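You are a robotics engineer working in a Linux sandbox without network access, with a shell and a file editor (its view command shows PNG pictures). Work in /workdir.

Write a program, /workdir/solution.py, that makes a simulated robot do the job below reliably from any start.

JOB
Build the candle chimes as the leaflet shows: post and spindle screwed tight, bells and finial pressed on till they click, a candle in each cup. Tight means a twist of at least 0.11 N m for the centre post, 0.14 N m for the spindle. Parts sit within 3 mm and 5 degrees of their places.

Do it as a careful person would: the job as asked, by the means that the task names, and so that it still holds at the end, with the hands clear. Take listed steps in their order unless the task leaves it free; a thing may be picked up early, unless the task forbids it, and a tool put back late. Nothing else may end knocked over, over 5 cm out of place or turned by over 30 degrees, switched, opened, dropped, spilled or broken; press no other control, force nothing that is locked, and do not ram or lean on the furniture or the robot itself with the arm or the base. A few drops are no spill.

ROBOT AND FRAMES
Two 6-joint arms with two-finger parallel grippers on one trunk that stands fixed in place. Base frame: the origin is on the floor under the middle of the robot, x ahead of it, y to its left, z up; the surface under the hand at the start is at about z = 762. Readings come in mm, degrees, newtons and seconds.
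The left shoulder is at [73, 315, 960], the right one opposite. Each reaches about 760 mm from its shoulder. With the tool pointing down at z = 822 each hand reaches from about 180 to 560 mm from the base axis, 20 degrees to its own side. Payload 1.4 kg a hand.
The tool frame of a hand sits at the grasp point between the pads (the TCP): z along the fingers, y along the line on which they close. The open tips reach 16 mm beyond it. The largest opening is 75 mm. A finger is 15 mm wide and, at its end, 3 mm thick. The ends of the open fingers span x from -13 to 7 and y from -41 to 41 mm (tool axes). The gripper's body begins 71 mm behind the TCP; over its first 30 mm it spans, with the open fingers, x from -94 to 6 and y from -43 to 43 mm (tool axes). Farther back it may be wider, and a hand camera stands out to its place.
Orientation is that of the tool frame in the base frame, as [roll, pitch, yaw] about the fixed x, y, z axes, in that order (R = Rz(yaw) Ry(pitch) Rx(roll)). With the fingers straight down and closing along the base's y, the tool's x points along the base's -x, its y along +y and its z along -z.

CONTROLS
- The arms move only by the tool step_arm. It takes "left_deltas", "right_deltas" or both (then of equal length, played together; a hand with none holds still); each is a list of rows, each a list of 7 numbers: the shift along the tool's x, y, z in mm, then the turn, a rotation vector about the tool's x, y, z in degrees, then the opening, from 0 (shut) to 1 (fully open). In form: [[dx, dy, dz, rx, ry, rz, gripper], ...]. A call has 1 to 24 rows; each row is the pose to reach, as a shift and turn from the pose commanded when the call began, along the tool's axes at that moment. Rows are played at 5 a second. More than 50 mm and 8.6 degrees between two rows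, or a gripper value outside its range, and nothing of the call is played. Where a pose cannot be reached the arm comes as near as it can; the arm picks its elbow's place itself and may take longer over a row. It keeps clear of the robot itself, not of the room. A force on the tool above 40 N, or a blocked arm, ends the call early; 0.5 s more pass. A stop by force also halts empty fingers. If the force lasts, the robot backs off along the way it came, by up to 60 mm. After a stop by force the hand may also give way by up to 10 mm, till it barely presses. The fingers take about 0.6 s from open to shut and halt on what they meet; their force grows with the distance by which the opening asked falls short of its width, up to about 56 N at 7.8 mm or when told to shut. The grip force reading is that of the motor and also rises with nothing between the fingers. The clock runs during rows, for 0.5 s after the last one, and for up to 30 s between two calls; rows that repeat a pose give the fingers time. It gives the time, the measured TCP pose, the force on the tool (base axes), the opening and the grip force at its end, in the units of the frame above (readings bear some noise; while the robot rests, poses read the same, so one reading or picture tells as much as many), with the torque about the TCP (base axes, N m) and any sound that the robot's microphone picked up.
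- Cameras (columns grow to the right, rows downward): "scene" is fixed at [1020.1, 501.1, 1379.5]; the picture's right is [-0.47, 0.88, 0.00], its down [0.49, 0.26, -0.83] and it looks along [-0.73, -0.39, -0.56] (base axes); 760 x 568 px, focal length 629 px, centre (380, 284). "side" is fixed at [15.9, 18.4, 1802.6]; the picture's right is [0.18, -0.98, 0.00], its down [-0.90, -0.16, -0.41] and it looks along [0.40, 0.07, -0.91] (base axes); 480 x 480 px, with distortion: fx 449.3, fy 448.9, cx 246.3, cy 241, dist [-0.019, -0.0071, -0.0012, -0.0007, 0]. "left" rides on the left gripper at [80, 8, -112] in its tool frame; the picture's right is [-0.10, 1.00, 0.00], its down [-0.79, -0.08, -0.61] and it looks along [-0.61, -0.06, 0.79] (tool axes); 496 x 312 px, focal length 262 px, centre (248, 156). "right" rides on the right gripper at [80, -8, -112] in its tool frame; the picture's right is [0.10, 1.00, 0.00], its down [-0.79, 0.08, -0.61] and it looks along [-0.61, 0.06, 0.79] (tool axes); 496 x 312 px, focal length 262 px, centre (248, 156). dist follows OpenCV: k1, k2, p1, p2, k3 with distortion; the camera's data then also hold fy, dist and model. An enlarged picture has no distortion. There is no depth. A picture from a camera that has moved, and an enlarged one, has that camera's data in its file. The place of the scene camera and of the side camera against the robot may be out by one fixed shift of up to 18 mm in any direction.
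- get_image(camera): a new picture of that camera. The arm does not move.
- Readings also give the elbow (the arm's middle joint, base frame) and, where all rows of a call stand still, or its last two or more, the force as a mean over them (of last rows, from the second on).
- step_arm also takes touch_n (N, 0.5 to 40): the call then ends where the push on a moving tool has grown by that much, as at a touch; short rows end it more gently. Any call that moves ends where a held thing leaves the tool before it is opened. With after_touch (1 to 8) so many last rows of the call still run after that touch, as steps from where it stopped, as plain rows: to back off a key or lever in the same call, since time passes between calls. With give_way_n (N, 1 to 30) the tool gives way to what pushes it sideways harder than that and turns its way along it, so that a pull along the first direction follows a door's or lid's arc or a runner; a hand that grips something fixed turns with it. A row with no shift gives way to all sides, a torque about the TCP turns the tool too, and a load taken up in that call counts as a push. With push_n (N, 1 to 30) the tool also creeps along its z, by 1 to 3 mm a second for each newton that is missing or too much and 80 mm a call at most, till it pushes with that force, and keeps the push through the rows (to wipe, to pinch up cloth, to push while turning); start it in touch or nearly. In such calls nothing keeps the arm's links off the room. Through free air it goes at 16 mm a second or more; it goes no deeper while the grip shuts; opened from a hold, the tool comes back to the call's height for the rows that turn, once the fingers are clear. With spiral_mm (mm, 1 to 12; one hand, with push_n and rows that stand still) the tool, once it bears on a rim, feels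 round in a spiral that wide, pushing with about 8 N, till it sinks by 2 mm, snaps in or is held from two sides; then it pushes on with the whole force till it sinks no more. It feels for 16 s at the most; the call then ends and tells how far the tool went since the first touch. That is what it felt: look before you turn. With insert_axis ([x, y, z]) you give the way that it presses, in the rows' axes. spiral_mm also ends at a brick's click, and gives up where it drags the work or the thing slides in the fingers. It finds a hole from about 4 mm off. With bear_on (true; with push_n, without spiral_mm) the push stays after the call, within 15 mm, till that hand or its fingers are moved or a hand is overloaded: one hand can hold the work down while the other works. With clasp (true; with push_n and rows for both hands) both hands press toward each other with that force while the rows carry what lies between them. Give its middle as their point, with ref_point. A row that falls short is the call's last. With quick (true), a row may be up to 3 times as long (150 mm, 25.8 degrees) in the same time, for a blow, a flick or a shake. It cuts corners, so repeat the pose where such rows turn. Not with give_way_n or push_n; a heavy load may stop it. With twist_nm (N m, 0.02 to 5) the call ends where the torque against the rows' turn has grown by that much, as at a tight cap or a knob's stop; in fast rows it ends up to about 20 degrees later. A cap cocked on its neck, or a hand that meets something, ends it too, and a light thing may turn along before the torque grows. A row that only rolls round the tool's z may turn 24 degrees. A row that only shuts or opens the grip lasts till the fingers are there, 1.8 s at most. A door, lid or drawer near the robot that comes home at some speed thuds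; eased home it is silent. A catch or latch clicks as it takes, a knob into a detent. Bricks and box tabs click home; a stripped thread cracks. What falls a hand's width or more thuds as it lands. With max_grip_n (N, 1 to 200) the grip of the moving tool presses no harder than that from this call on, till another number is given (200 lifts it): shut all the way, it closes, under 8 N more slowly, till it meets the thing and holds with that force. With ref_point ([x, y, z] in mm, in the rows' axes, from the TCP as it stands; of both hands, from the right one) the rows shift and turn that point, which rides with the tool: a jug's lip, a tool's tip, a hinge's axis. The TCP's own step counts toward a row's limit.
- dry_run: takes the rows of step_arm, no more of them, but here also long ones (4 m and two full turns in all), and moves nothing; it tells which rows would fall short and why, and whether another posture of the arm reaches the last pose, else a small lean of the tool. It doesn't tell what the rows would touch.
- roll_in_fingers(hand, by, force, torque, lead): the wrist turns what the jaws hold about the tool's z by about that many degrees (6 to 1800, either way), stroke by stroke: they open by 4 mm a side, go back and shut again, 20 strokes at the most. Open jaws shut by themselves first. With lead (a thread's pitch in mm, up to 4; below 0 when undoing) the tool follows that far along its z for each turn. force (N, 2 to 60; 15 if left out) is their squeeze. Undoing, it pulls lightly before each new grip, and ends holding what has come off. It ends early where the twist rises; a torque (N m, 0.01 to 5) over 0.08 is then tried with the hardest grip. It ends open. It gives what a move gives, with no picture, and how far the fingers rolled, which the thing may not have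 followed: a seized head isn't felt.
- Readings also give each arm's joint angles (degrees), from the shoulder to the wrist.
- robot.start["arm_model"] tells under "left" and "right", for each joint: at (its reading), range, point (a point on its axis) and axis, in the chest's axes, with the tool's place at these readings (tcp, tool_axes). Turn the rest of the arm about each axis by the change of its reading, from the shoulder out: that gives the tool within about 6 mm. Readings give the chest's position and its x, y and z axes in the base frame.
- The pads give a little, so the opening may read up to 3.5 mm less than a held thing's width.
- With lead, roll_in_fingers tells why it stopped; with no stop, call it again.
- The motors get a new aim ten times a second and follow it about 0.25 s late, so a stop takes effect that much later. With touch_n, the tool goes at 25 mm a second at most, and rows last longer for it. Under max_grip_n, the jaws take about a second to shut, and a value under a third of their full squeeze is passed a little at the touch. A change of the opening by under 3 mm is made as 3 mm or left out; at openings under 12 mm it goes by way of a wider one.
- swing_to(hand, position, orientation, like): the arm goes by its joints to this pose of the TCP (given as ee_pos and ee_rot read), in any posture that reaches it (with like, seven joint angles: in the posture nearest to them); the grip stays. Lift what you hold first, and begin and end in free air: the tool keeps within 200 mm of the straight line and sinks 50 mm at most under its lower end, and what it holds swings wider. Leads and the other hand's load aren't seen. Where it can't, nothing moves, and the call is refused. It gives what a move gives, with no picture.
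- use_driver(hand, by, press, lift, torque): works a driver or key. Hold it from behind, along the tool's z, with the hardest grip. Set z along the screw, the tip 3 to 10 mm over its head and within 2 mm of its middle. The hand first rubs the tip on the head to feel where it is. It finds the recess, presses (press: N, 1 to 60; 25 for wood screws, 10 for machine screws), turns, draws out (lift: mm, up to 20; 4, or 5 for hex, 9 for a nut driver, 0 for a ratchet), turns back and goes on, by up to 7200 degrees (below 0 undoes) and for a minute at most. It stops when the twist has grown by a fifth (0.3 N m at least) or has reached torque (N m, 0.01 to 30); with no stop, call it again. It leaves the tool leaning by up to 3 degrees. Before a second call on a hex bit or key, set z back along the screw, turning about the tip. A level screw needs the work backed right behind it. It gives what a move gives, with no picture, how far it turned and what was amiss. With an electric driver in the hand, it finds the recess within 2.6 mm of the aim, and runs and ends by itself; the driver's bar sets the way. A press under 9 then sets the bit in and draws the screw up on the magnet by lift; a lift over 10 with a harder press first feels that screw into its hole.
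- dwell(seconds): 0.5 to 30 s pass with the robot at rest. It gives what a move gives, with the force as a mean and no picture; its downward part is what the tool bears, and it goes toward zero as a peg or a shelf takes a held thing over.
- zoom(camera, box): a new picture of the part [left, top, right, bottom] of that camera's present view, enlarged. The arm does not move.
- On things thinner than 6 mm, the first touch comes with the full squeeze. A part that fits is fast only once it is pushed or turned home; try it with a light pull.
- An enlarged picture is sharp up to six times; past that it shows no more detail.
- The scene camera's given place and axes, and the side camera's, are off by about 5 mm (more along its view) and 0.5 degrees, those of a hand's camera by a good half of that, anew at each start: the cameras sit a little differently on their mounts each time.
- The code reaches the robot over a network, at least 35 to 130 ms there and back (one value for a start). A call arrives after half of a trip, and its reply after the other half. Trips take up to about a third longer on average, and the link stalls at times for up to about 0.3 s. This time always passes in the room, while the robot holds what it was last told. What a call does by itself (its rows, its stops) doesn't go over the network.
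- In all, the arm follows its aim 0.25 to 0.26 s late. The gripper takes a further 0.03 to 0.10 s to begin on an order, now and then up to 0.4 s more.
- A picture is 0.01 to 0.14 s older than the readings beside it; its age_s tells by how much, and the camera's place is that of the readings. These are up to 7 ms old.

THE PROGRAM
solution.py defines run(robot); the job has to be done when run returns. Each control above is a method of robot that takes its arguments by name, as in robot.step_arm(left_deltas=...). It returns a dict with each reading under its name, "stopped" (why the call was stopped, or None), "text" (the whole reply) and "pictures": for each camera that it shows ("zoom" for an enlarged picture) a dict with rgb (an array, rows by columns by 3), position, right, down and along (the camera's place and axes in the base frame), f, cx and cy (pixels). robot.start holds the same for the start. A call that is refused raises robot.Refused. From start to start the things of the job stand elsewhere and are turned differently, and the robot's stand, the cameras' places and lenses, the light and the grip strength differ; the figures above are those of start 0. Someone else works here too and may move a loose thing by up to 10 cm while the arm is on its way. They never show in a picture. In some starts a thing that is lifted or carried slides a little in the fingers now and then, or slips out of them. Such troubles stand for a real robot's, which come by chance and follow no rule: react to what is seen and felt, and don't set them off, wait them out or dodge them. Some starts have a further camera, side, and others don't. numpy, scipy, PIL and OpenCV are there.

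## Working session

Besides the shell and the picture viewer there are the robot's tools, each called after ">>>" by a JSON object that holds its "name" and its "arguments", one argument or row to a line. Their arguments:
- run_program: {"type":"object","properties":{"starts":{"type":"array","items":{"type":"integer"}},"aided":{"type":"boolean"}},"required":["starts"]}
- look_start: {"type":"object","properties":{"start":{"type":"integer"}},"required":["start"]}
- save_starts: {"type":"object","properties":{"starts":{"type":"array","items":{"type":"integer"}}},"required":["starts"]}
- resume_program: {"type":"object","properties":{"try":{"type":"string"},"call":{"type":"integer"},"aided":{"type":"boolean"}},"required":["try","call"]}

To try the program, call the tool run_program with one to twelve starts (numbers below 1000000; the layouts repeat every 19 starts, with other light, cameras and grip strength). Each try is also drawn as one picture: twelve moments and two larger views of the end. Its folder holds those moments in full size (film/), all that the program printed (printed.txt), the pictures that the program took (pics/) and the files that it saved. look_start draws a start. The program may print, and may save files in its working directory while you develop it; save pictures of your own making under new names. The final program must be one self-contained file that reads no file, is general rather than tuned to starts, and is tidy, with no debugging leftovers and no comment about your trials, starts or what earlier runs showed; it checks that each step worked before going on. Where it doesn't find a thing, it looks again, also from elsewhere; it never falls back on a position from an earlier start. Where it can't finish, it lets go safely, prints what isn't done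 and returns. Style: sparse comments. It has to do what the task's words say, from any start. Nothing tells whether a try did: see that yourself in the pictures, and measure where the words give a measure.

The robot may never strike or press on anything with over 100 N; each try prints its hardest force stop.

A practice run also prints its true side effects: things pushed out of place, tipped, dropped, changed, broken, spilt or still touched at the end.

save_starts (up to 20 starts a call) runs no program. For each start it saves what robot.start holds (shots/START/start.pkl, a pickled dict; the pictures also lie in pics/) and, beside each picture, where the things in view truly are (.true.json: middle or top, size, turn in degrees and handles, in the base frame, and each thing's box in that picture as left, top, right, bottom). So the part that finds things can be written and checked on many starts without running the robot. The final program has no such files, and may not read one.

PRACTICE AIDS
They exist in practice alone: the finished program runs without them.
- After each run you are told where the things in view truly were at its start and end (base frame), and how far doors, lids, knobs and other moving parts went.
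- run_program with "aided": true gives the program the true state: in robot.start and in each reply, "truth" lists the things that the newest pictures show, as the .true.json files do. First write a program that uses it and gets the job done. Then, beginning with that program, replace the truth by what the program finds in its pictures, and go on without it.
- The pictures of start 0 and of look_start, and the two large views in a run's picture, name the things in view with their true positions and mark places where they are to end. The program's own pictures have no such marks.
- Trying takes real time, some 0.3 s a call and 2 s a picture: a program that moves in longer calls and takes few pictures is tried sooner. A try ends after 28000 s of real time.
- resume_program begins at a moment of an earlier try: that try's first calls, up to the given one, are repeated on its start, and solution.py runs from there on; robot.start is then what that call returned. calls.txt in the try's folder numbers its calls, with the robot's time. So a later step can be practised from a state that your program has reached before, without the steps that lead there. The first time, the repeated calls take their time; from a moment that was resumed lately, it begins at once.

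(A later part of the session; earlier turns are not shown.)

View /tmp/m.png

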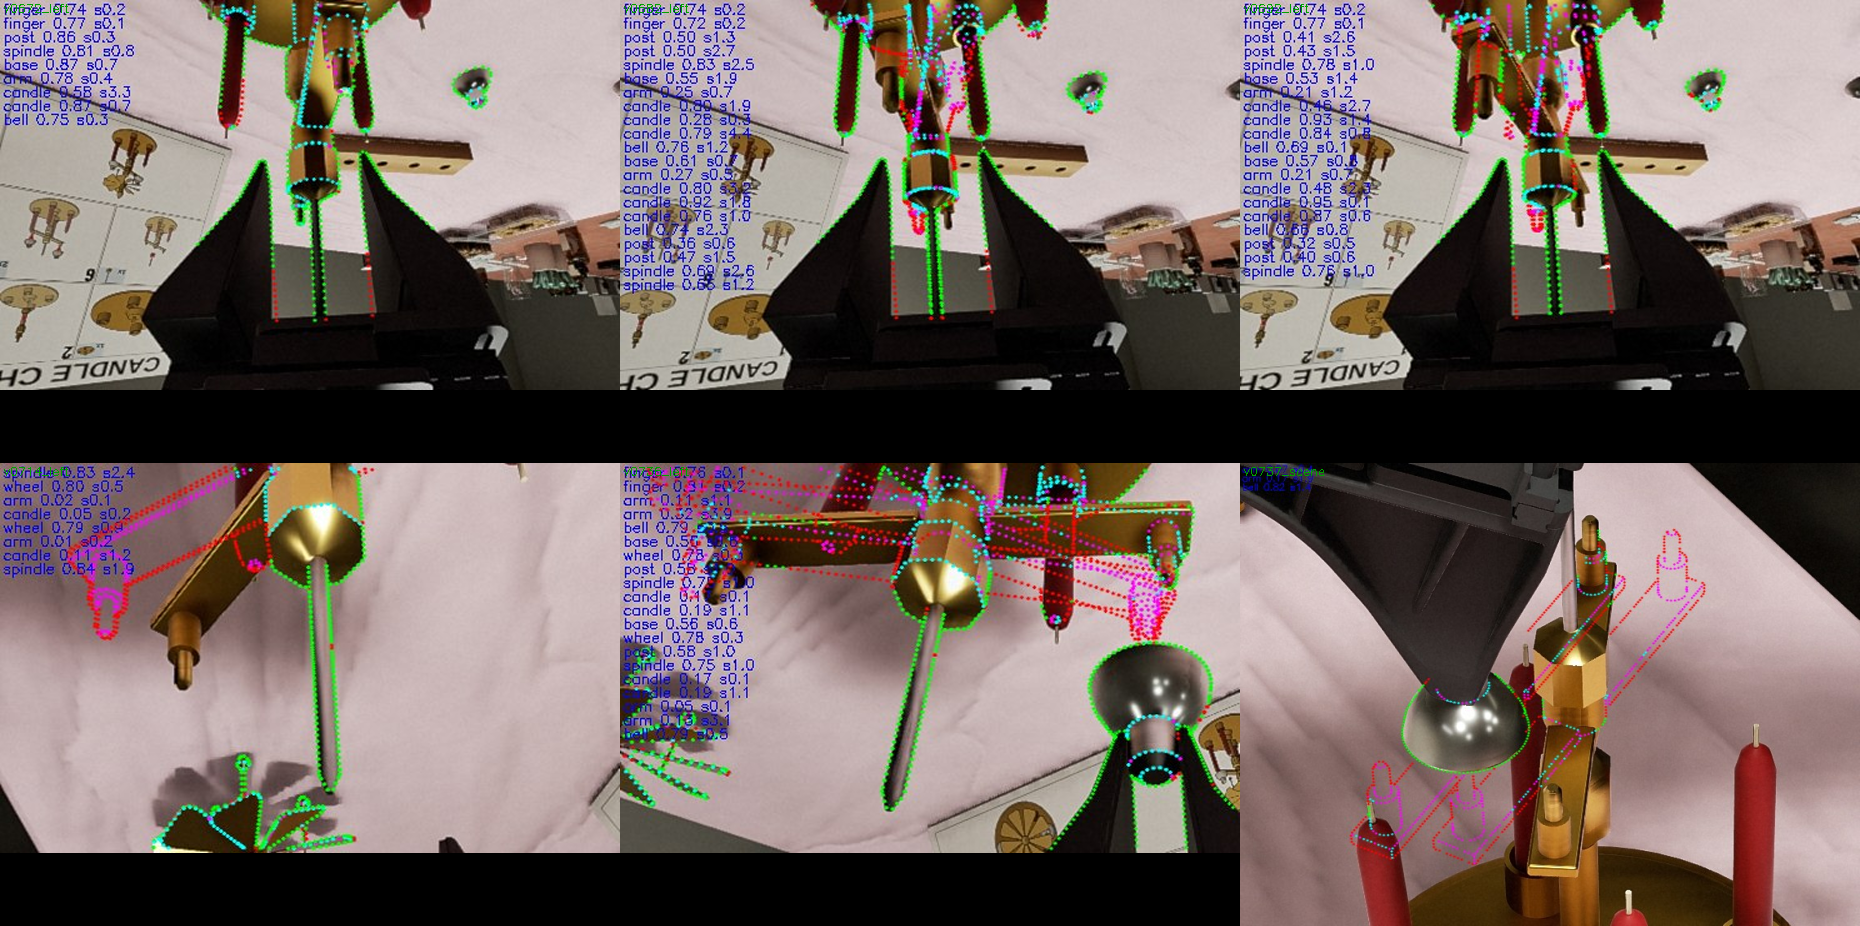

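```bash
cd /workdir && grep -h "LEAN" runs/032_start72/log.txt | head -14 | tr '\n' ' '; echo; awk '/^STEP 9/{f=1} f{print} /^TROUBLE/&&f{exit}' runs/032_start72/log.txt | sed -E 's/ (fing|whee|fini|bell|rack) [0-9]+(![0-9]+)?\/[0-9.]+//g' | cut -c1-150 | tail -75
```

```text
 LEAN candle 0.1   LEAN candle 2.7   LEAN candle 0.3   LEAN candle 0.1   LEAN candle 0.2   LEAN candle 0.6   LEAN candle 4.1   LEAN candle 0.2   LEAN candle 13.4   LEAN candle 4.3  
STEP 9 vane wheel on the spindle 
   @880 side: cand 73/0.2 
 LEAN candle 0.6 
   @881 scene: cand 89/0.3 
   @882 side: cand 82/0.6 
 LEAN candle 4.1 
 OPTION cpu1: 103 left [('lean 12 toward -49', array([429.1,  -3. , 847. ]))] 
-- grasp left candle 
-- approach left candle 
  #885 t1162 L1 0.0mm 0.0d g36 > 410.2 39.3 988.8 F-1,1,-1 M0.01 op36.7 sq0   
 route left 4 cpu0.2 
  #886 t1166 L17 91.5mm 15.0d g36 > 425.9 -2.3 913.0 F-0,-0,0 M0.00 op36.7 sq0   
-- check left candle 
   @887 left: cand 77/0.6 base 81/1.5 arm 93/0.4 post 65/0.0 spin 69/0.1 
   @888 scene: cand 92/0.1 
   @889 scene: 
  #890 t1170 L8 52.3mm 0.3d g36 touch_=18 > 427.5 -1.3 859.4 F-0,-1,0 M0.01 op36.7 sq0   
   @891 left: cand 88/0.0 base 87/0.2 arm 92/0.2 post 65/0.2 
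  #892 t1171 L3 12.3mm 0.3d g36 touch_=18 > 429.4 -2.7 845.0 F0,-1,0 M0.00 op36.7 sq0   
   @893 left: cand 90/0.5 
  #894 t1173 L2 1.1mm 0.2d g36 > 429.7 -2.7 844.9 F-0,0,0 M-0.01 op36.7 sq0   
  #895 t1174 L2 1.6mm 0.2d g36 > 429.3 -3.4 845.5 F-2,1,-0 M0.02 op36.7 sq0   
  #896 t1175 L2 1.0mm 0.1d g36 > 429.4 -3.2 845.5 F-2,1,-1 M-0.01 op36.7 sq0   
  #897 t1178 L3 0.0mm 0.0d g0 max_gr=12 > 428.4 -2.5 846.0 F-1,2,-0 M-0.01 op11.7 sq11   
   @898 left: base 93/0.6 cand 77/0.8 arm 84/0.1 post 59/0.1 
   @899 scene: base 88/0.1 cand 87/0.2 
  #900 t1179 L1 4.7mm 4.2d g0 > 426.5 -2.9 846.2 F8,-6,0 M-0.09 op11.9 sq11   
  #901 t1180 L1 1.6mm 0.5d g0 > 425.9 -2.2 846.6 F7,-6,0 M-0.10 op11.9 sq11   
  #902 t1181 L1 0.7mm 0.2d g0 > 425.6 -2.3 847.5 F-0,-1,-2 M-0.01 op11.7 sq11   
  #903 t1181 L1 0.3mm 0.2d g0 > 425.7 -2.2 847.2 F0,1,-0 M-0.02 op11.7 sq11   
  #904 t1182 L1 0.5mm 0.1d g0 > 425.6 -2.2 847.3 F1,-0,-1 M-0.03 op11.7 sq11   
   @905 left: base 92/0.6 cand 72/0.2 cand 69/4.2 arm 84/0.3 post 61/0.1 cand 61/0.0 
   @906 scene: base 73/0.1 cand 49/1.3 cand 83/3.3 
  #907 t1184 L1 2.5mm 2.7d g0 > 428.2 -3.9 849.0 F7,-5,2 M-0.06 op11.9 sq11   
  #908 t1185 L1 2.2mm 0.7d g0 > 427.7 -3.7 848.3 F-4,3,-2 M-0.01 op11.7 sq11   
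  #909 t1185 L1 1.2mm 0.4d g0 > 428.0 -3.5 848.7 F2,-1,0 M-0.01 op11.7 sq11   
  #910 t1186 L1 0.3mm 0.1d g0 > 428.5 -2.9 848.8 F2,-1,0 M0.02 op11.7 sq10   
  #911 t1187 L1 0.6mm 0.1d g0 > 428.4 -3.0 848.7 F1,-2,0 M-0.01 op11.7 sq10   
   @912 left: base 89/1.5 cand 66/1.3 cand 61/9.2 arm 81/0.5 post 63/0.1 cand 55/0.1 arm 78/1.6 post 65/0.3 cand 66/0.1 base 89/0.4 cand 65/1.2 cand 5
   @913 scene: base 71/0.1 base 89/0.7 cand 21/0.8 cand 82/6.5 
  #914 t1190 L2 3.3mm 6.0d g0 > 429.2 -5.4 851.2 F8,-6,1 M-0.12 op11.9 sq11   
  #915 t1190 L2 3.5mm 0.6d g0 > 429.7 -4.8 850.9 F2,-1,1 M0.01 op11.7 sq11   
  #916 t1192 L2 2.9mm 0.8d g0 > 429.5 -4.8 850.8 F2,-1,1 M-0.05 op11.7 sq11   
  #917 t1192 L2 1.3mm 0.1d g0 > 429.5 -4.9 850.8 F1,-1,1 M-0.09 op11.7 sq11   
  #918 t1193 L2 1.1mm 0.0d g0 > 429.6 -4.7 850.7 F-1,-1,0 M-0.02 op11.7 sq11   
   @919 left: base 86/1.5 cand 59/0.9 cand 63/5.3 arm 73/0.4 post 49/0.1 cand 63/0.2 cand 33/0.3 arm 75/1.8 post 63/0.4 cand 42/0.6 cand 57/0.1 base 6
   @920 scene: base 76/1.0 cand 3/0.3 cand 84/11.7 
  #921 t1196 L3 3.5mm 11.5d g0 > 436.9 -11.5 860.3 F5,-5,2 M0.15 op11.9 sq11   
  #922 t1198 L5 8.1mm 1.7d g0 > 436.9 -10.3 860.0 F4,-5,3 M0.19 op11.9 sq11   
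  #923 t1199 L5 3.5mm 0.5d g0 > 437.6 -11.3 859.3 F-0,0,4 M0.14 op11.9 sq11   
  #924 t1201 L5 2.2mm 0.3d g0 > 439.7 -11.3 858.4 F-2,-2,2 M0.31 op11.9 sq11   
  #925 t1202 L5 1.3mm 0.2d g0 > 440.1 -11.1 858.4 F1,-4,2 M0.16 op11.9 sq11   
   @926 left: base 74/1.8 cand 38/3.2 cand 75/25.6 arm 85/0.8 post 36/0.3 cand 75/0.2 cand 15/0.2 arm 86/1.5 post 62/0.2 cand 3/0.2 cand 42/0.4 base 5
   @927 scene: base 35/0.2 base 88/1.9 cand 88/0.9 
  #928 t1206 L6 16.8mm 25.8d g0 > 449.1 -12.4 893.7 F6,-6,5 M0.11 op11.9 sq11   
  #929 t1208 L10 6.7mm 1.6d g0 > 446.0 -4.1 888.3 F5,-4,3 M0.08 op11.9 sq12   
  #930 t1211 L9 4.0mm 0.4d g0 > 446.7 9.7 877.1 F5,3,3 M-0.35 op11.9 sq11   
  #931 t1213 L7 5.0mm 2.3d g0 > 449.7 15.6 875.1 F7,3,5 M-0.36 op11.9 sq11   
  #932 t1215 L8 1.6mm 3.1d g0 > 452.6 20.8 873.6 F4,8,6 M-0.64 op11.9 sq11   
   @933 scene: base 10/0.0 base 47!3/25.3 cand 69!4/4.8 cand 71/5.3 
   @934 scene: base 12/0.0 base 43!3/25.2 
-- release left base 
  #935 t1217 L1 40.5mm 7.4d g0 > 456.1 27.6 870.2 F3,-0,2 M-0.14 op11.9 sq12   
  #936 t1218 L3 0.0mm 0.0d g28 > 456.1 27.0 870.9 F2,1,2 M-0.16 op28.8 sq0   
  #937 t1221 L8 77.9mm 2.1d g28 > 449.9 22.3 933.9 F0,-0,-0 M0.03 op28.8 sq0   
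   @938 scene: base 11/0.0 base 17/7.7 cand 28!5/1.9 cand 39!3/8.7 
  #939 t1222 L4 26.7mm 0.6d g28 > 446.3 18.2 961.0 F0,0,-1 M-0.01 op28.8 sq0   
  #940 t1224 L4 27.4mm 0.5d g28 > 444.7 17.3 988.4 F0,-0,-0 M0.01 op28.8 sq0   
  #941 t1225 L4 27.5mm 0.4d g28 > 443.4 15.9 1014.7 F1,-0,-2 M-0.03 op28.8 sq0   
 route left 3 cpu0.1 
  #942 t1228 L8 88.8mm 35.5d g28 > 371.3 68.4 999.8 F-0,1,-1 M-0.02 op28.8 sq0   
   @943 left: base 17/1.7 base 19/16.0 cand 55!3/9.7 cand 62!3/8.9 arm 11/0.7 post 18/0.9 spin 5/0.5 cand 2/0.3 arm 10/1.1 post 18/1.4 spin 6/1.2 cand
   @944 scene: base 12/0.0 base 47!3/28.4 cand 4/1.7 cand 4/3.7 
TROUBLE Trouble("the candle doesn't sit right") t1228 #944 verify:1957 <leave:1945 <straighten:1993 <place_wheel:2013 <perform:2226 <build:2251 
```

```bash
cd /workdir && ls && cat order.txt src/order.txt 2>/dev/null; wc -l src/*.py && cat mk.sh && cat exp/cfg.py
```

```text
cks
dev.py
exp
fing.npy
mk.sh
order.txt
par.json
pics
runs
shots
solution.py
src
src_old
src_v2
src_v3
src_v4
src_v5
src_v6pre
start0
tools
geom shape parts belief sight arm cell find handle job
   187 src/arm.py
   109 src/belief.py
   316 src/cell.py
   351 src/find.py
    98 src/geom.py
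   381 src/handle.py
   409 src/job.py
    69 src/parts.py
   139 src/shape.py
   202 src/sight.py
  2261 total
#!/bin/bash
# usage: mk.sh [extra files...]  builds solution.py
cd /workdir; : > solution.py
for f in $(cat order.txt); do [ -f src/$f.py ] && { cat src/$f.py; printf '\n\n'; } >> solution.py; done
for f in "$@"; do cat $f >> solution.py; printf '\n\n' >> solution.py; done
python3 - <<'P'
s=open('/workdir/solution.py').read().rstrip()+'\n'; open('/workdir/solution.py','w').write(s); compile(s,'s','exec')
P
UNTIL=99
NO_SIDE=lambda st: int(abs(st['left_ee_pos'][0])*10)%3==0
```

```bash
cd /workdir && cat src/job.py
```

```text
Fit = collections.namedtuple("Fit", "holder landing home depth over play")
FITS = dict(post=Fit("base", 26.0, 22.0, 7.2, 7.2, 0.2), candle=Fit("base", 10.0, 10.0, 17.5, 17.5, 1.2),
            arm=Fit("post", 115.2, 115.2, 21.8, 21.8, 0.4), spindle=Fit("post", 133.0, 127.0, 4.0, 4.0, 0.2),
            bell=Fit("arm", 8.0, 7.0, 9.0, 18.4, 0.5), wheel=Fit("spindle", 8.0, 8.0, 22.0, 72.0, 1.0),
            finial=Fit("wheel", 79.2, 78.2, 9.8, 9.8, 0.5))
TORQUES = dict(post=0.5, spindle=0.37)
Step = collections.namedtuple("Step", "text action part spot", defaults=[(0, 0)])


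class Job(Handler):
    """Builds the chimes."""

    def __init__(self, robot):
        super().__init__(robot)
        self.done, self.cups = set(), {}

    def holder(self, part):
        return self.named(FITS[part.name].holder)[0]

    def hover(self, arm, holder, local, height):
        """Line the held part up at this height over its seat, which is at local in the holder's frame."""
        part = arm.held
        for _ in range(7):
            self.belief.loosen(part, doubt([0.2, 0, 0.2], [0, 0.3, 0]), arm.tool() @ pose(PAD))
            supports = self.watch(arm, [part, holder], self.things)
            if supports[1] == 0 and not any(self.watch(arm, [self.base])):
                raise Lost(self.base)
            if not supports[0]:
                self.refit(arm)
            seen = offset(part, holder, local)
            for _ in range(5):
                now = offset(part, holder, local)
                if np.hypot(*now[:2, 3]) < 0.7 and tilt(now) < 1.0 and -1.2 < now[2, 3] - height < 2.5:
                    break
                above = height + 0.25 * max(0.0, now[2, 3] - height - 4)
                self.line(arm, shifted(self.aim(arm, holder.world() @ local), UP * above), step=5, rest=0)
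            if np.hypot(*seen[:2, 3]) < 1.6 and tilt(seen) < 1.6 and seen[2, 3] < height + 5:
                break

    def enter(self, arm, holder, local):
        """Lower the held part onto its seat; where it stands on the rim, try again a little aside."""
        part, depth = arm.held, FITS[arm.held.name].depth
        for attempt in range(9):
            aside = shifted(local, level(137.5 * attempt) * 0.55 * np.sqrt(max(0, attempt - 1)))
            self.hover(arm, holder, aside, depth + 3.5)
            self.sink(arm, holder, aside)
            self.watch(arm, [part, holder])
            left = offset(part, holder, local)[2, 3]
            if left < min(depth / 2, 3.0):
                return
            self.line(arm, shifted(arm.tool(), UP * (depth + 4 - left)), step=3, rest=0)
        raise Slipped(f"the {part.name} would not go on")

    def bring(self, part, spot, yaws=range(0, 360, 20)):
        """Fetch the part and lower it onto its holder at this spot. Gives the hand that holds it there."""
        fit, holder = FITS[part.name], self.holder(part)

        def seats():
            return spun(holder.world() @ pose([*spot, fit.landing]), yaws)

        arm = self.take(part, seats(), fit.over + 16)
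        best = self.best_seat(arm, part, inv(part.T), seats(), fit.over + 6)
        if best is None:
            raise Trouble(f"the {part.name} lies badly in the hand")
        local = inv(holder.world()) @ best[1]
        self.haunts[part].append((holder, local))
        self.travel(arm, shifted(best[1] @ inv(part.T), UP * (fit.over + 16)))
        self.enter(arm, holder, local)
        return arm

    def leave(self, arm, spot, height):
        """Let go of the part on its holder, and see that it stays there."""
        part, holder = arm.held, self.holder(arm.held)
        self.release(arm, holder, doubt([1, 1, 1.5], [2, 2, 3]))
        self.verify(arm, part, spot, height)

    def verify(self, arm, part, spot, height):
        holder, play, local = self.holder(part), FITS[part.name].play, pose([*spot, height])
        for again in (False, True):
            if again:
                self.back_off(arm)
                self.visit(arm, part.middle(), 0, 25)
                self.belief.loosen(part, doubt(2, 2), pose(part.middle()))
            seen, off = self.watch(arm, [part, holder], self.things)[0], offset(part, holder, local)
            if seen and np.hypot(*off[:2, 3]) < 3.5 and abs(off[2, 3]) < 2.5 and tilt(off) < 5:
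                return self.belief.tie(part, holder, local, [play, play, 0.5, 2 * play, 2 * play, np.inf])
        raise Trouble(f"the {part.name} doesn't sit right") if seen else Lost(part)

    def place(self, part, spot):
        self.leave(self.bring(part, spot), spot, FITS[part.name].home)

    def regrip(self, part, grips):
        """Take hold of a part on its holder, as steeply as can be. Gives the hand, or None if there is no room."""
        def options():
            T = part.world()
            return [Option(score + 3 * min(26, arm.most_push(arm.solve(T @ G), T[:3, 3])), arm, G, [(T @ G, headroom(part, G))])
                    for arm in self.arms for score, G in self.picks(arm, part, grips)]

        best = self.choose(options)
        if best:
            self.grasp(best.arm, part, best.grip)
        return best and best.arm

    def lean(self, part):
        """Measure by how much a part that sits loosely on its holder leans."""
        pivot = apply(part.world(), UP * FITS["wheel"].over * (part.name == "wheel"))
        self.belief.loosen(part, doubt([0.3, 0.3, 0], [2, 2, 0]), pose(pivot))
        for camera in self.fixed:
            if self.seen_share(camera, part) > 0.6:
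                self.look(camera, self.family(part))
        return tilt(part.world())

    def straighten(self, part, spot, most, grips):
        """While a part leans by more than this, set it upright on its seat."""
        holder, home = self.holder(part), FITS[part.name].home
        for _ in range(3):
            arm = self.lean(part) > most and self.regrip(part, grips)
            if not arm:
                return
            with contextlib.suppress(Trouble):
                self.hover(arm, holder, pose([*spot, home]), 1.5)
                self.sink(arm, holder, pose([*spot, home]))
            self.leave(arm, spot, home)

    def draw_out(self):
        """What lies too near the stand for a proper grip is drawn out before the candles are in the way."""
        for part in [thing for thing in self.things if thing.parent is None and lying(thing) and thing.middle()[0] < 230]:
            grips = grips_for(part)
            if not any(self.picks(arm, part, grips) for arm in self.arms):
                self.move(part, [(0.0, arm, G) for arm in self.arms for G, _ in grips[:3:2]])

    def place_candle(self, part, cup):
        if not any(arm.held for arm in self.arms):
            self.draw_out()
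        if not self.sits(part, cup):
            self.place(part, cup)
        self.cups[part] = cup
        self.straighten(part, cup, 2.0, grips_for(part))

    def place_wheel(self, part, spot):
        """Once the wheel is on, it bars the way to the candles."""
        for candle, cup in [] if any(arm.held for arm in self.arms) else self.cups.items():
            self.straighten(candle, cup, 2.6, grips_for(candle))
        self.place(part, spot)

    def place_arm(self, part, spot):
        """The arm lies midway between the candles."""
        holder, home = self.holder(part), FITS[part.name].home
        yaws = heading((inv(holder.world()) @ self.base.world())[:3, 0]) + np.arange(0, 360, 90)
        arm = (self.sits(part, spot) and self.regrip(part, grips_for(part))) or self.bring(part, spot, yaws)
        self.sink(arm, holder, min(spun(pose([*spot, home]), yaws), key=lambda seat: gap(holder.world() @ seat, part.world())[1]))
        self.leave(arm, spot, home)
        if abs(wrap(heading((inv(self.base.world()) @ part.world())[:3, 0]), 90)) > 3:
            raise Trouble("the arm lies askew")

    def bear(self, arm, part, newtons, home):
        """Push straight down on the part; the joints stay near home, their angles before the push."""
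        goal = 0.3 * home + 0.7 * arm.q + newtons * arm.bend(arm.q, part.world()[:3, 3])
        return self.command(arm, list(np.linspace(arm.aimed, goal, 4)[1:]) + [goal])

    def swing(self, arm, part, angle, newtons=0.0, **options):
        """Turn the tool about the part's axis by this angle, pushing down; gives why it stopped short."""
        start, axis = arm.tool(), part.world()[:3, 3]
        steps = np.linspace(0, angle, int(abs(angle) / 7.8) + 2)[1:]
        path = [arm.solve(turned_about(start, axis, UP * np.radians(a)), -4) for a in steps]
        path = list(itertools.takewhile(lambda q: q is not None, path))
        return self.play(arm, path, rest=0, push=newtons and (newtons, axis), **options) if path else "out of reach"

    def start_thread(self, part):
        arm = self.bring(part, (0, 0))
        cloud, turn = self.cloud(arm), 0
        while turn < 48:
            q = arm.solve(turned_about(arm.tool(), part.world()[:3, 3], -UP * np.radians(turn + 8)), 4)
            if q is None or arm.clearance(q, arm.opening + 16, cloud) < 5 or not self.allowed(arm, q):
                break
            turn += 8
        self.swing(arm, part, -turn, twist_nm=0.2)
        self.leave(arm, (0, 0), FITS[part.name].landing)

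    def arc(self, arm, part, pitch):
        """The widest range of headings through which the open hand can turn about an upright part."""
        cloud, width = self.cloud(arm, alone=True), GRIPS[part.name].width
        runs = [[]]
        for yaw in self.azimuth(arm, part.middle()) + np.arange(-104, 105, 8):
            q = arm.solve(pose(part.world()[:3, 3]) @ grip_on(part.name, yaw, pitch), 7)
            if q is not None and arm.clearance(q, width + 18, cloud) > 3.5:
                runs[-1].append(yaw)
            else:
                runs.append([])
        return max(runs, key=len)

    def tighten(self, arm, part, room):
        """Push down, so that the base can't turn along, and turn on by degrees. Tells whether the twist was reached."""
        self.jaws(arm, 0, rest=2, max_grip_n=200)
        start, home, axis, torque = arm.tool(), arm.q, part.world()[:3, 3], TORQUES[part.name]
        newtons, angle = min(12.0, 0.85 * arm.most_push(home, axis)), 0.0
        for share in (0.35, 0.7, 1):
            self.bear(arm, part, newtons * share, home)
        while angle < room and arm.torque[2] < torque:
            angle += 1.0 if arm.torque[2] > 0.18 else 2.5
            q = arm.solve(turned_about(start, axis, -UP * np.radians(angle)), -4)
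            if q is None or self.command(arm, [q + newtons * arm.bend(q, axis)] * 2):
                break
        tight = arm.torque[2] >= torque
        self.bear(arm, part, newtons / 2, arm.q)
        return tight

    def screw(self, part):
        """Turn the part down stroke by stroke till it is tight."""
        grip, holder = GRIPS[part.name], self.holder(part)

        def at(yaw):
            return pose(part.world()[:3, 3]) @ grip_on(part.name, yaw, pitch)

        def facing():
            return arc[0] + wrap(heading(arm.tool()[:3, 1]) - 90 - arc[0] - 90) + 90

        arcs = [(arm, pitch, self.arc(arm, part, pitch)) for arm in self.arms for pitch in grip.leans]
        arm, pitch, arc = max(arcs, key=lambda option: min(len(option[2]), 23) - abs(option[1]) / 10)
        self.park(self.other(arm))
        for end in (0, -1):
            while len(arc) > 4 and not self.allowed(arm, arm.solve(shifted(at(arc[end]), -UP * 12), -30)):
                arc.pop(end)
        if len(arc) < 5:
            raise Trouble(f"no room to turn the {part.name}")
        arc = arc[(len(arc) - 23) // 2:][:23] if len(arc) > 23 else arc
        self.approach(arm, part, inv(part.world()) @ at(arc[len(arc) // 2]))
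        for _ in range(int(3000 / (arc[-1] - arc[0] - 10)) + 3):
            self.swing(arm, part, arc[-1] - facing())
            if not any(self.look(arm.name, [part, holder], self.things)) and not any(self.second_look([part, holder])):
                raise Lost(part)
            self.settle(arm, at(facing()), 1.0, 3)
            self.close(arm, part, 25)
            self.bear(arm, part, 4, arm.q)
            stop = self.swing(arm, part, arc[0] + 8 - facing(), 4, twist_nm=0.18)
            tight = stop and self.tighten(arm, part, min(28, facing() - arc[0]))
            self.bear(arm, part, 0, arm.q)
            self.jaws(arm, grip.width + 20, rest=2)
            self.belief.loosen(part, doubt([0, 0, 0.5], [0, 0, 20]))
            self.belief.loosen(self.base, doubt([2, 2, 0], [0, 0, 7]) if stop else doubt([1, 1, 0], [0, 0, 1.5]))
            if tight:
                self.rise(arm, headroom(part, inv(part.world()) @ arm.tool()))
                self.watch(arm, [self.base], self.things)
                return self.verify(arm, part, (0, 0), FITS[part.name].home)
        raise Trouble(f"the {part.name} doesn't get tight")

    def press(self, part, spot):
        """Press the part till it clicks, with a steep grip; the wrist is too soft for any other."""
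        arm = next((arm for arm in self.arms if arm.held is part), None)
        if arm and arm.most_push(arm.q, part.world()[:3, 3]) < 20:
            self.leave(arm, spot, FITS[part.name].landing)
            arm = None
        arm = arm or self.regrip(part, grips_for(part))
        if arm is None:
            raise Trouble(f"no way to press the {part.name}")
        home, most, newtons = arm.q, min(31.0, arm.most_push(arm.q, part.world()[:3, 3])), 0.0
        with contextlib.suppress(Slipped):
            while newtons < most and not self.clicked():
                newtons = min(most, newtons + (4 if newtons < 12 else 2.5))
                if self.bear(arm, part, newtons, home):
                    newtons = 0.0
                    break
            for share in (0.6, 0.3, 0):
                self.bear(arm, part, newtons * share, home)
        self.leave(arm, spot, FITS[part.name].home)
        if not self.clicked():
            raise Trouble(f"the {part.name} didn't click")

    def clicked(self):
        return any("snap" in sound or "click" in sound for sound in self.sounds)

    def press_on(self, part, spot):
        if not self.sits(part, spot):
            self.sounds.clear()
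            self.bring(part, spot)
        self.press(part, spot)

    def crown(self, part, spot):
        """The press may leave the wheel askew on its point; it is righted by the finial."""
        self.press_on(part, spot)
        self.straighten(part.parent, spot, 2.2, [(part.T @ G, awkward) for G, awkward in grips_for(part)])

    def screw_on(self, part, spot):
        if not self.sits(part, spot):
            self.start_thread(part)
        self.screw(part)

    def sits(self, part, spot):
        """Whether the part is on its holder, if not yet home."""
        if part.parent is not self.holder(part):
            return False
        off = offset(part, part.parent, pose([*spot, FITS[part.name].landing]))
        return np.hypot(*off[:2, 3]) < 3.5 and off[2, 3] < 2.5 and tilt(off) < 8

    def recover(self, trouble):
        """Back away upward, and find again what has slipped or been moved."""
        lost = [trouble.part] if isinstance(trouble, Lost) else []
        for arm in self.arms:
            with contextlib.suppress(Trouble):
                self.command(arm, [arm.q] * 3)
            arm.held_at = arm.opening
            if arm.held and arm.opening < 2.5:
                self.belief.hand_over(arm.held, None)
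                lost.append(arm.held)
                arm.held = None
            if arm.held is None and arm.opening < 36:
                self.jaws(arm, 36, rest=2)
            unknown = arm.held and isinstance(trouble, Slipped) and not self.refit(arm)
            self.back_off(arm)
            if unknown:
                self.put_aside(arm)
        self.floor = TALLEST
        try:
            near = next((part.middle() for part in lost), self.base.middle()) * [1, 1, 0] + UP * TABLE
            for part in lost:
                self.trace(part)
            self.search(near, True)
        finally:
            self.floor = 0.0

    def trace(self, part):
        """Look for a lost part where it was last set or taken; else forget it, or what has been moved with it."""
        root = part.chain()[-1]
        if root is not part and not self.stays(root):
            return self.forget(root)
        for (holder, local), twist in itertools.product(self.haunts[part][::-1][:2], TWISTS.get(part.name, [0])):
            self.belief.put(part, local @ pose(R=yaw_rot(twist)), doubt([1.5, 1.5, 2], [3, 3, 4]), holder)
            if self.stays(part):
                return None
        self.belief.hand_over(part, None)
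        self.done.discard(part)
        return self.forget(part)

    def stays(self, part):
        arm = self.arms[int(part.middle()[1] < 0)]
        self.visit(arm, part.middle(), 0, 15)
        return any(support and support > 0.55 for support in self.watch(arm, self.family(part)[:3]))

    def steps(self):
        """The leaflet's steps, in its order. A candle is set toward the outer side of its cup, where it stands truest."""
        post, arm, spindle, wheel, finial = (self.named(name)[0] for name in ("post", "arm", "spindle", "wheel", "finial"))
        cups = [level(45 + 90 * k)[:2] * (CUP_RADIUS + 1.1) for k in range(4)]
        cups.sort(key=lambda cup: -np.linalg.norm(apply(self.base.world(), [*cup, 0]) - self.rack.middle() + [150, 0, 0]))
        candles = [Step(f"candle {k + 1} in its cup", self.place_candle, candle, cups[k])
                   for k, candle in enumerate(self.named("candle"))]
        bells = [Step(f"bell {k + 1} pressed on", self.press_on, bell, ((1 - 2 * k) * PEG_RADIUS, 0))
                 for k, bell in enumerate(self.named("bell"))]
        return [Step("post screwed tight", self.screw_on, post), *candles, Step("bell arm on the post", self.place_arm, arm),
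                Step("spindle screwed tight", self.screw_on, spindle), *bells,
                Step("vane wheel on the spindle", self.place_wheel, wheel), Step("finial pressed on", self.crown, finial)]

    def perform(self, step):
        for arm in self.arms:
            if arm.held not in (None, step.part):
                self.put_aside(arm)
        step.action(step.part, step.spot)
        self.done.add(step.part)
        self.doubted.clear()

    def inspect(self):
        """A last look, with the hands clear, that nothing has been knocked out of its place."""
        for arm in self.arms:
            self.park(arm)
        self.review()
        for candle in self.named("candle"):
            if self.lean(candle) > 4.5:
                self.done.discard(candle)
                raise Trouble("a candle leans")

    def build(self, steps):
        """Do the first step that isn't done, till none is left."""
        trouble, troubles = None, collections.Counter()
        while True:
            try:
                if trouble:
                    self.recover(trouble)
                    trouble = None
                left = [step for step in steps if step.part not in self.done]
                if not left:
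                    return self.inspect()
                self.perform(left[0])
            except Trouble as new:
                trouble = new
                troubles[len(self.done)] += 1
                if isinstance(new, Missing) or troubles[len(self.done)] > 8:
                    raise

    def withdraw(self):
        for arm in self.arms:
            if arm.held:
                with contextlib.suppress(Trouble):
                    self.put_aside(arm)
            arm.held = None
            with contextlib.suppress(Trouble):
                self.jaws(arm, max(arm.opening, 36), rest=2)
                self.back_off(arm)
                self.park(arm)


def run(robot):
    job, steps = Job(robot), None
    try:
        job.survey()
        steps = job.steps()
        job.build(steps)
    except Trouble as trouble:
        left = ", ".join(step.text for step in steps if step.part not in job.done) if steps else "all of it"
        print(f"Stopped, because {trouble}. Not done: {left or 'the last check'}.")
    job.withdraw()
```

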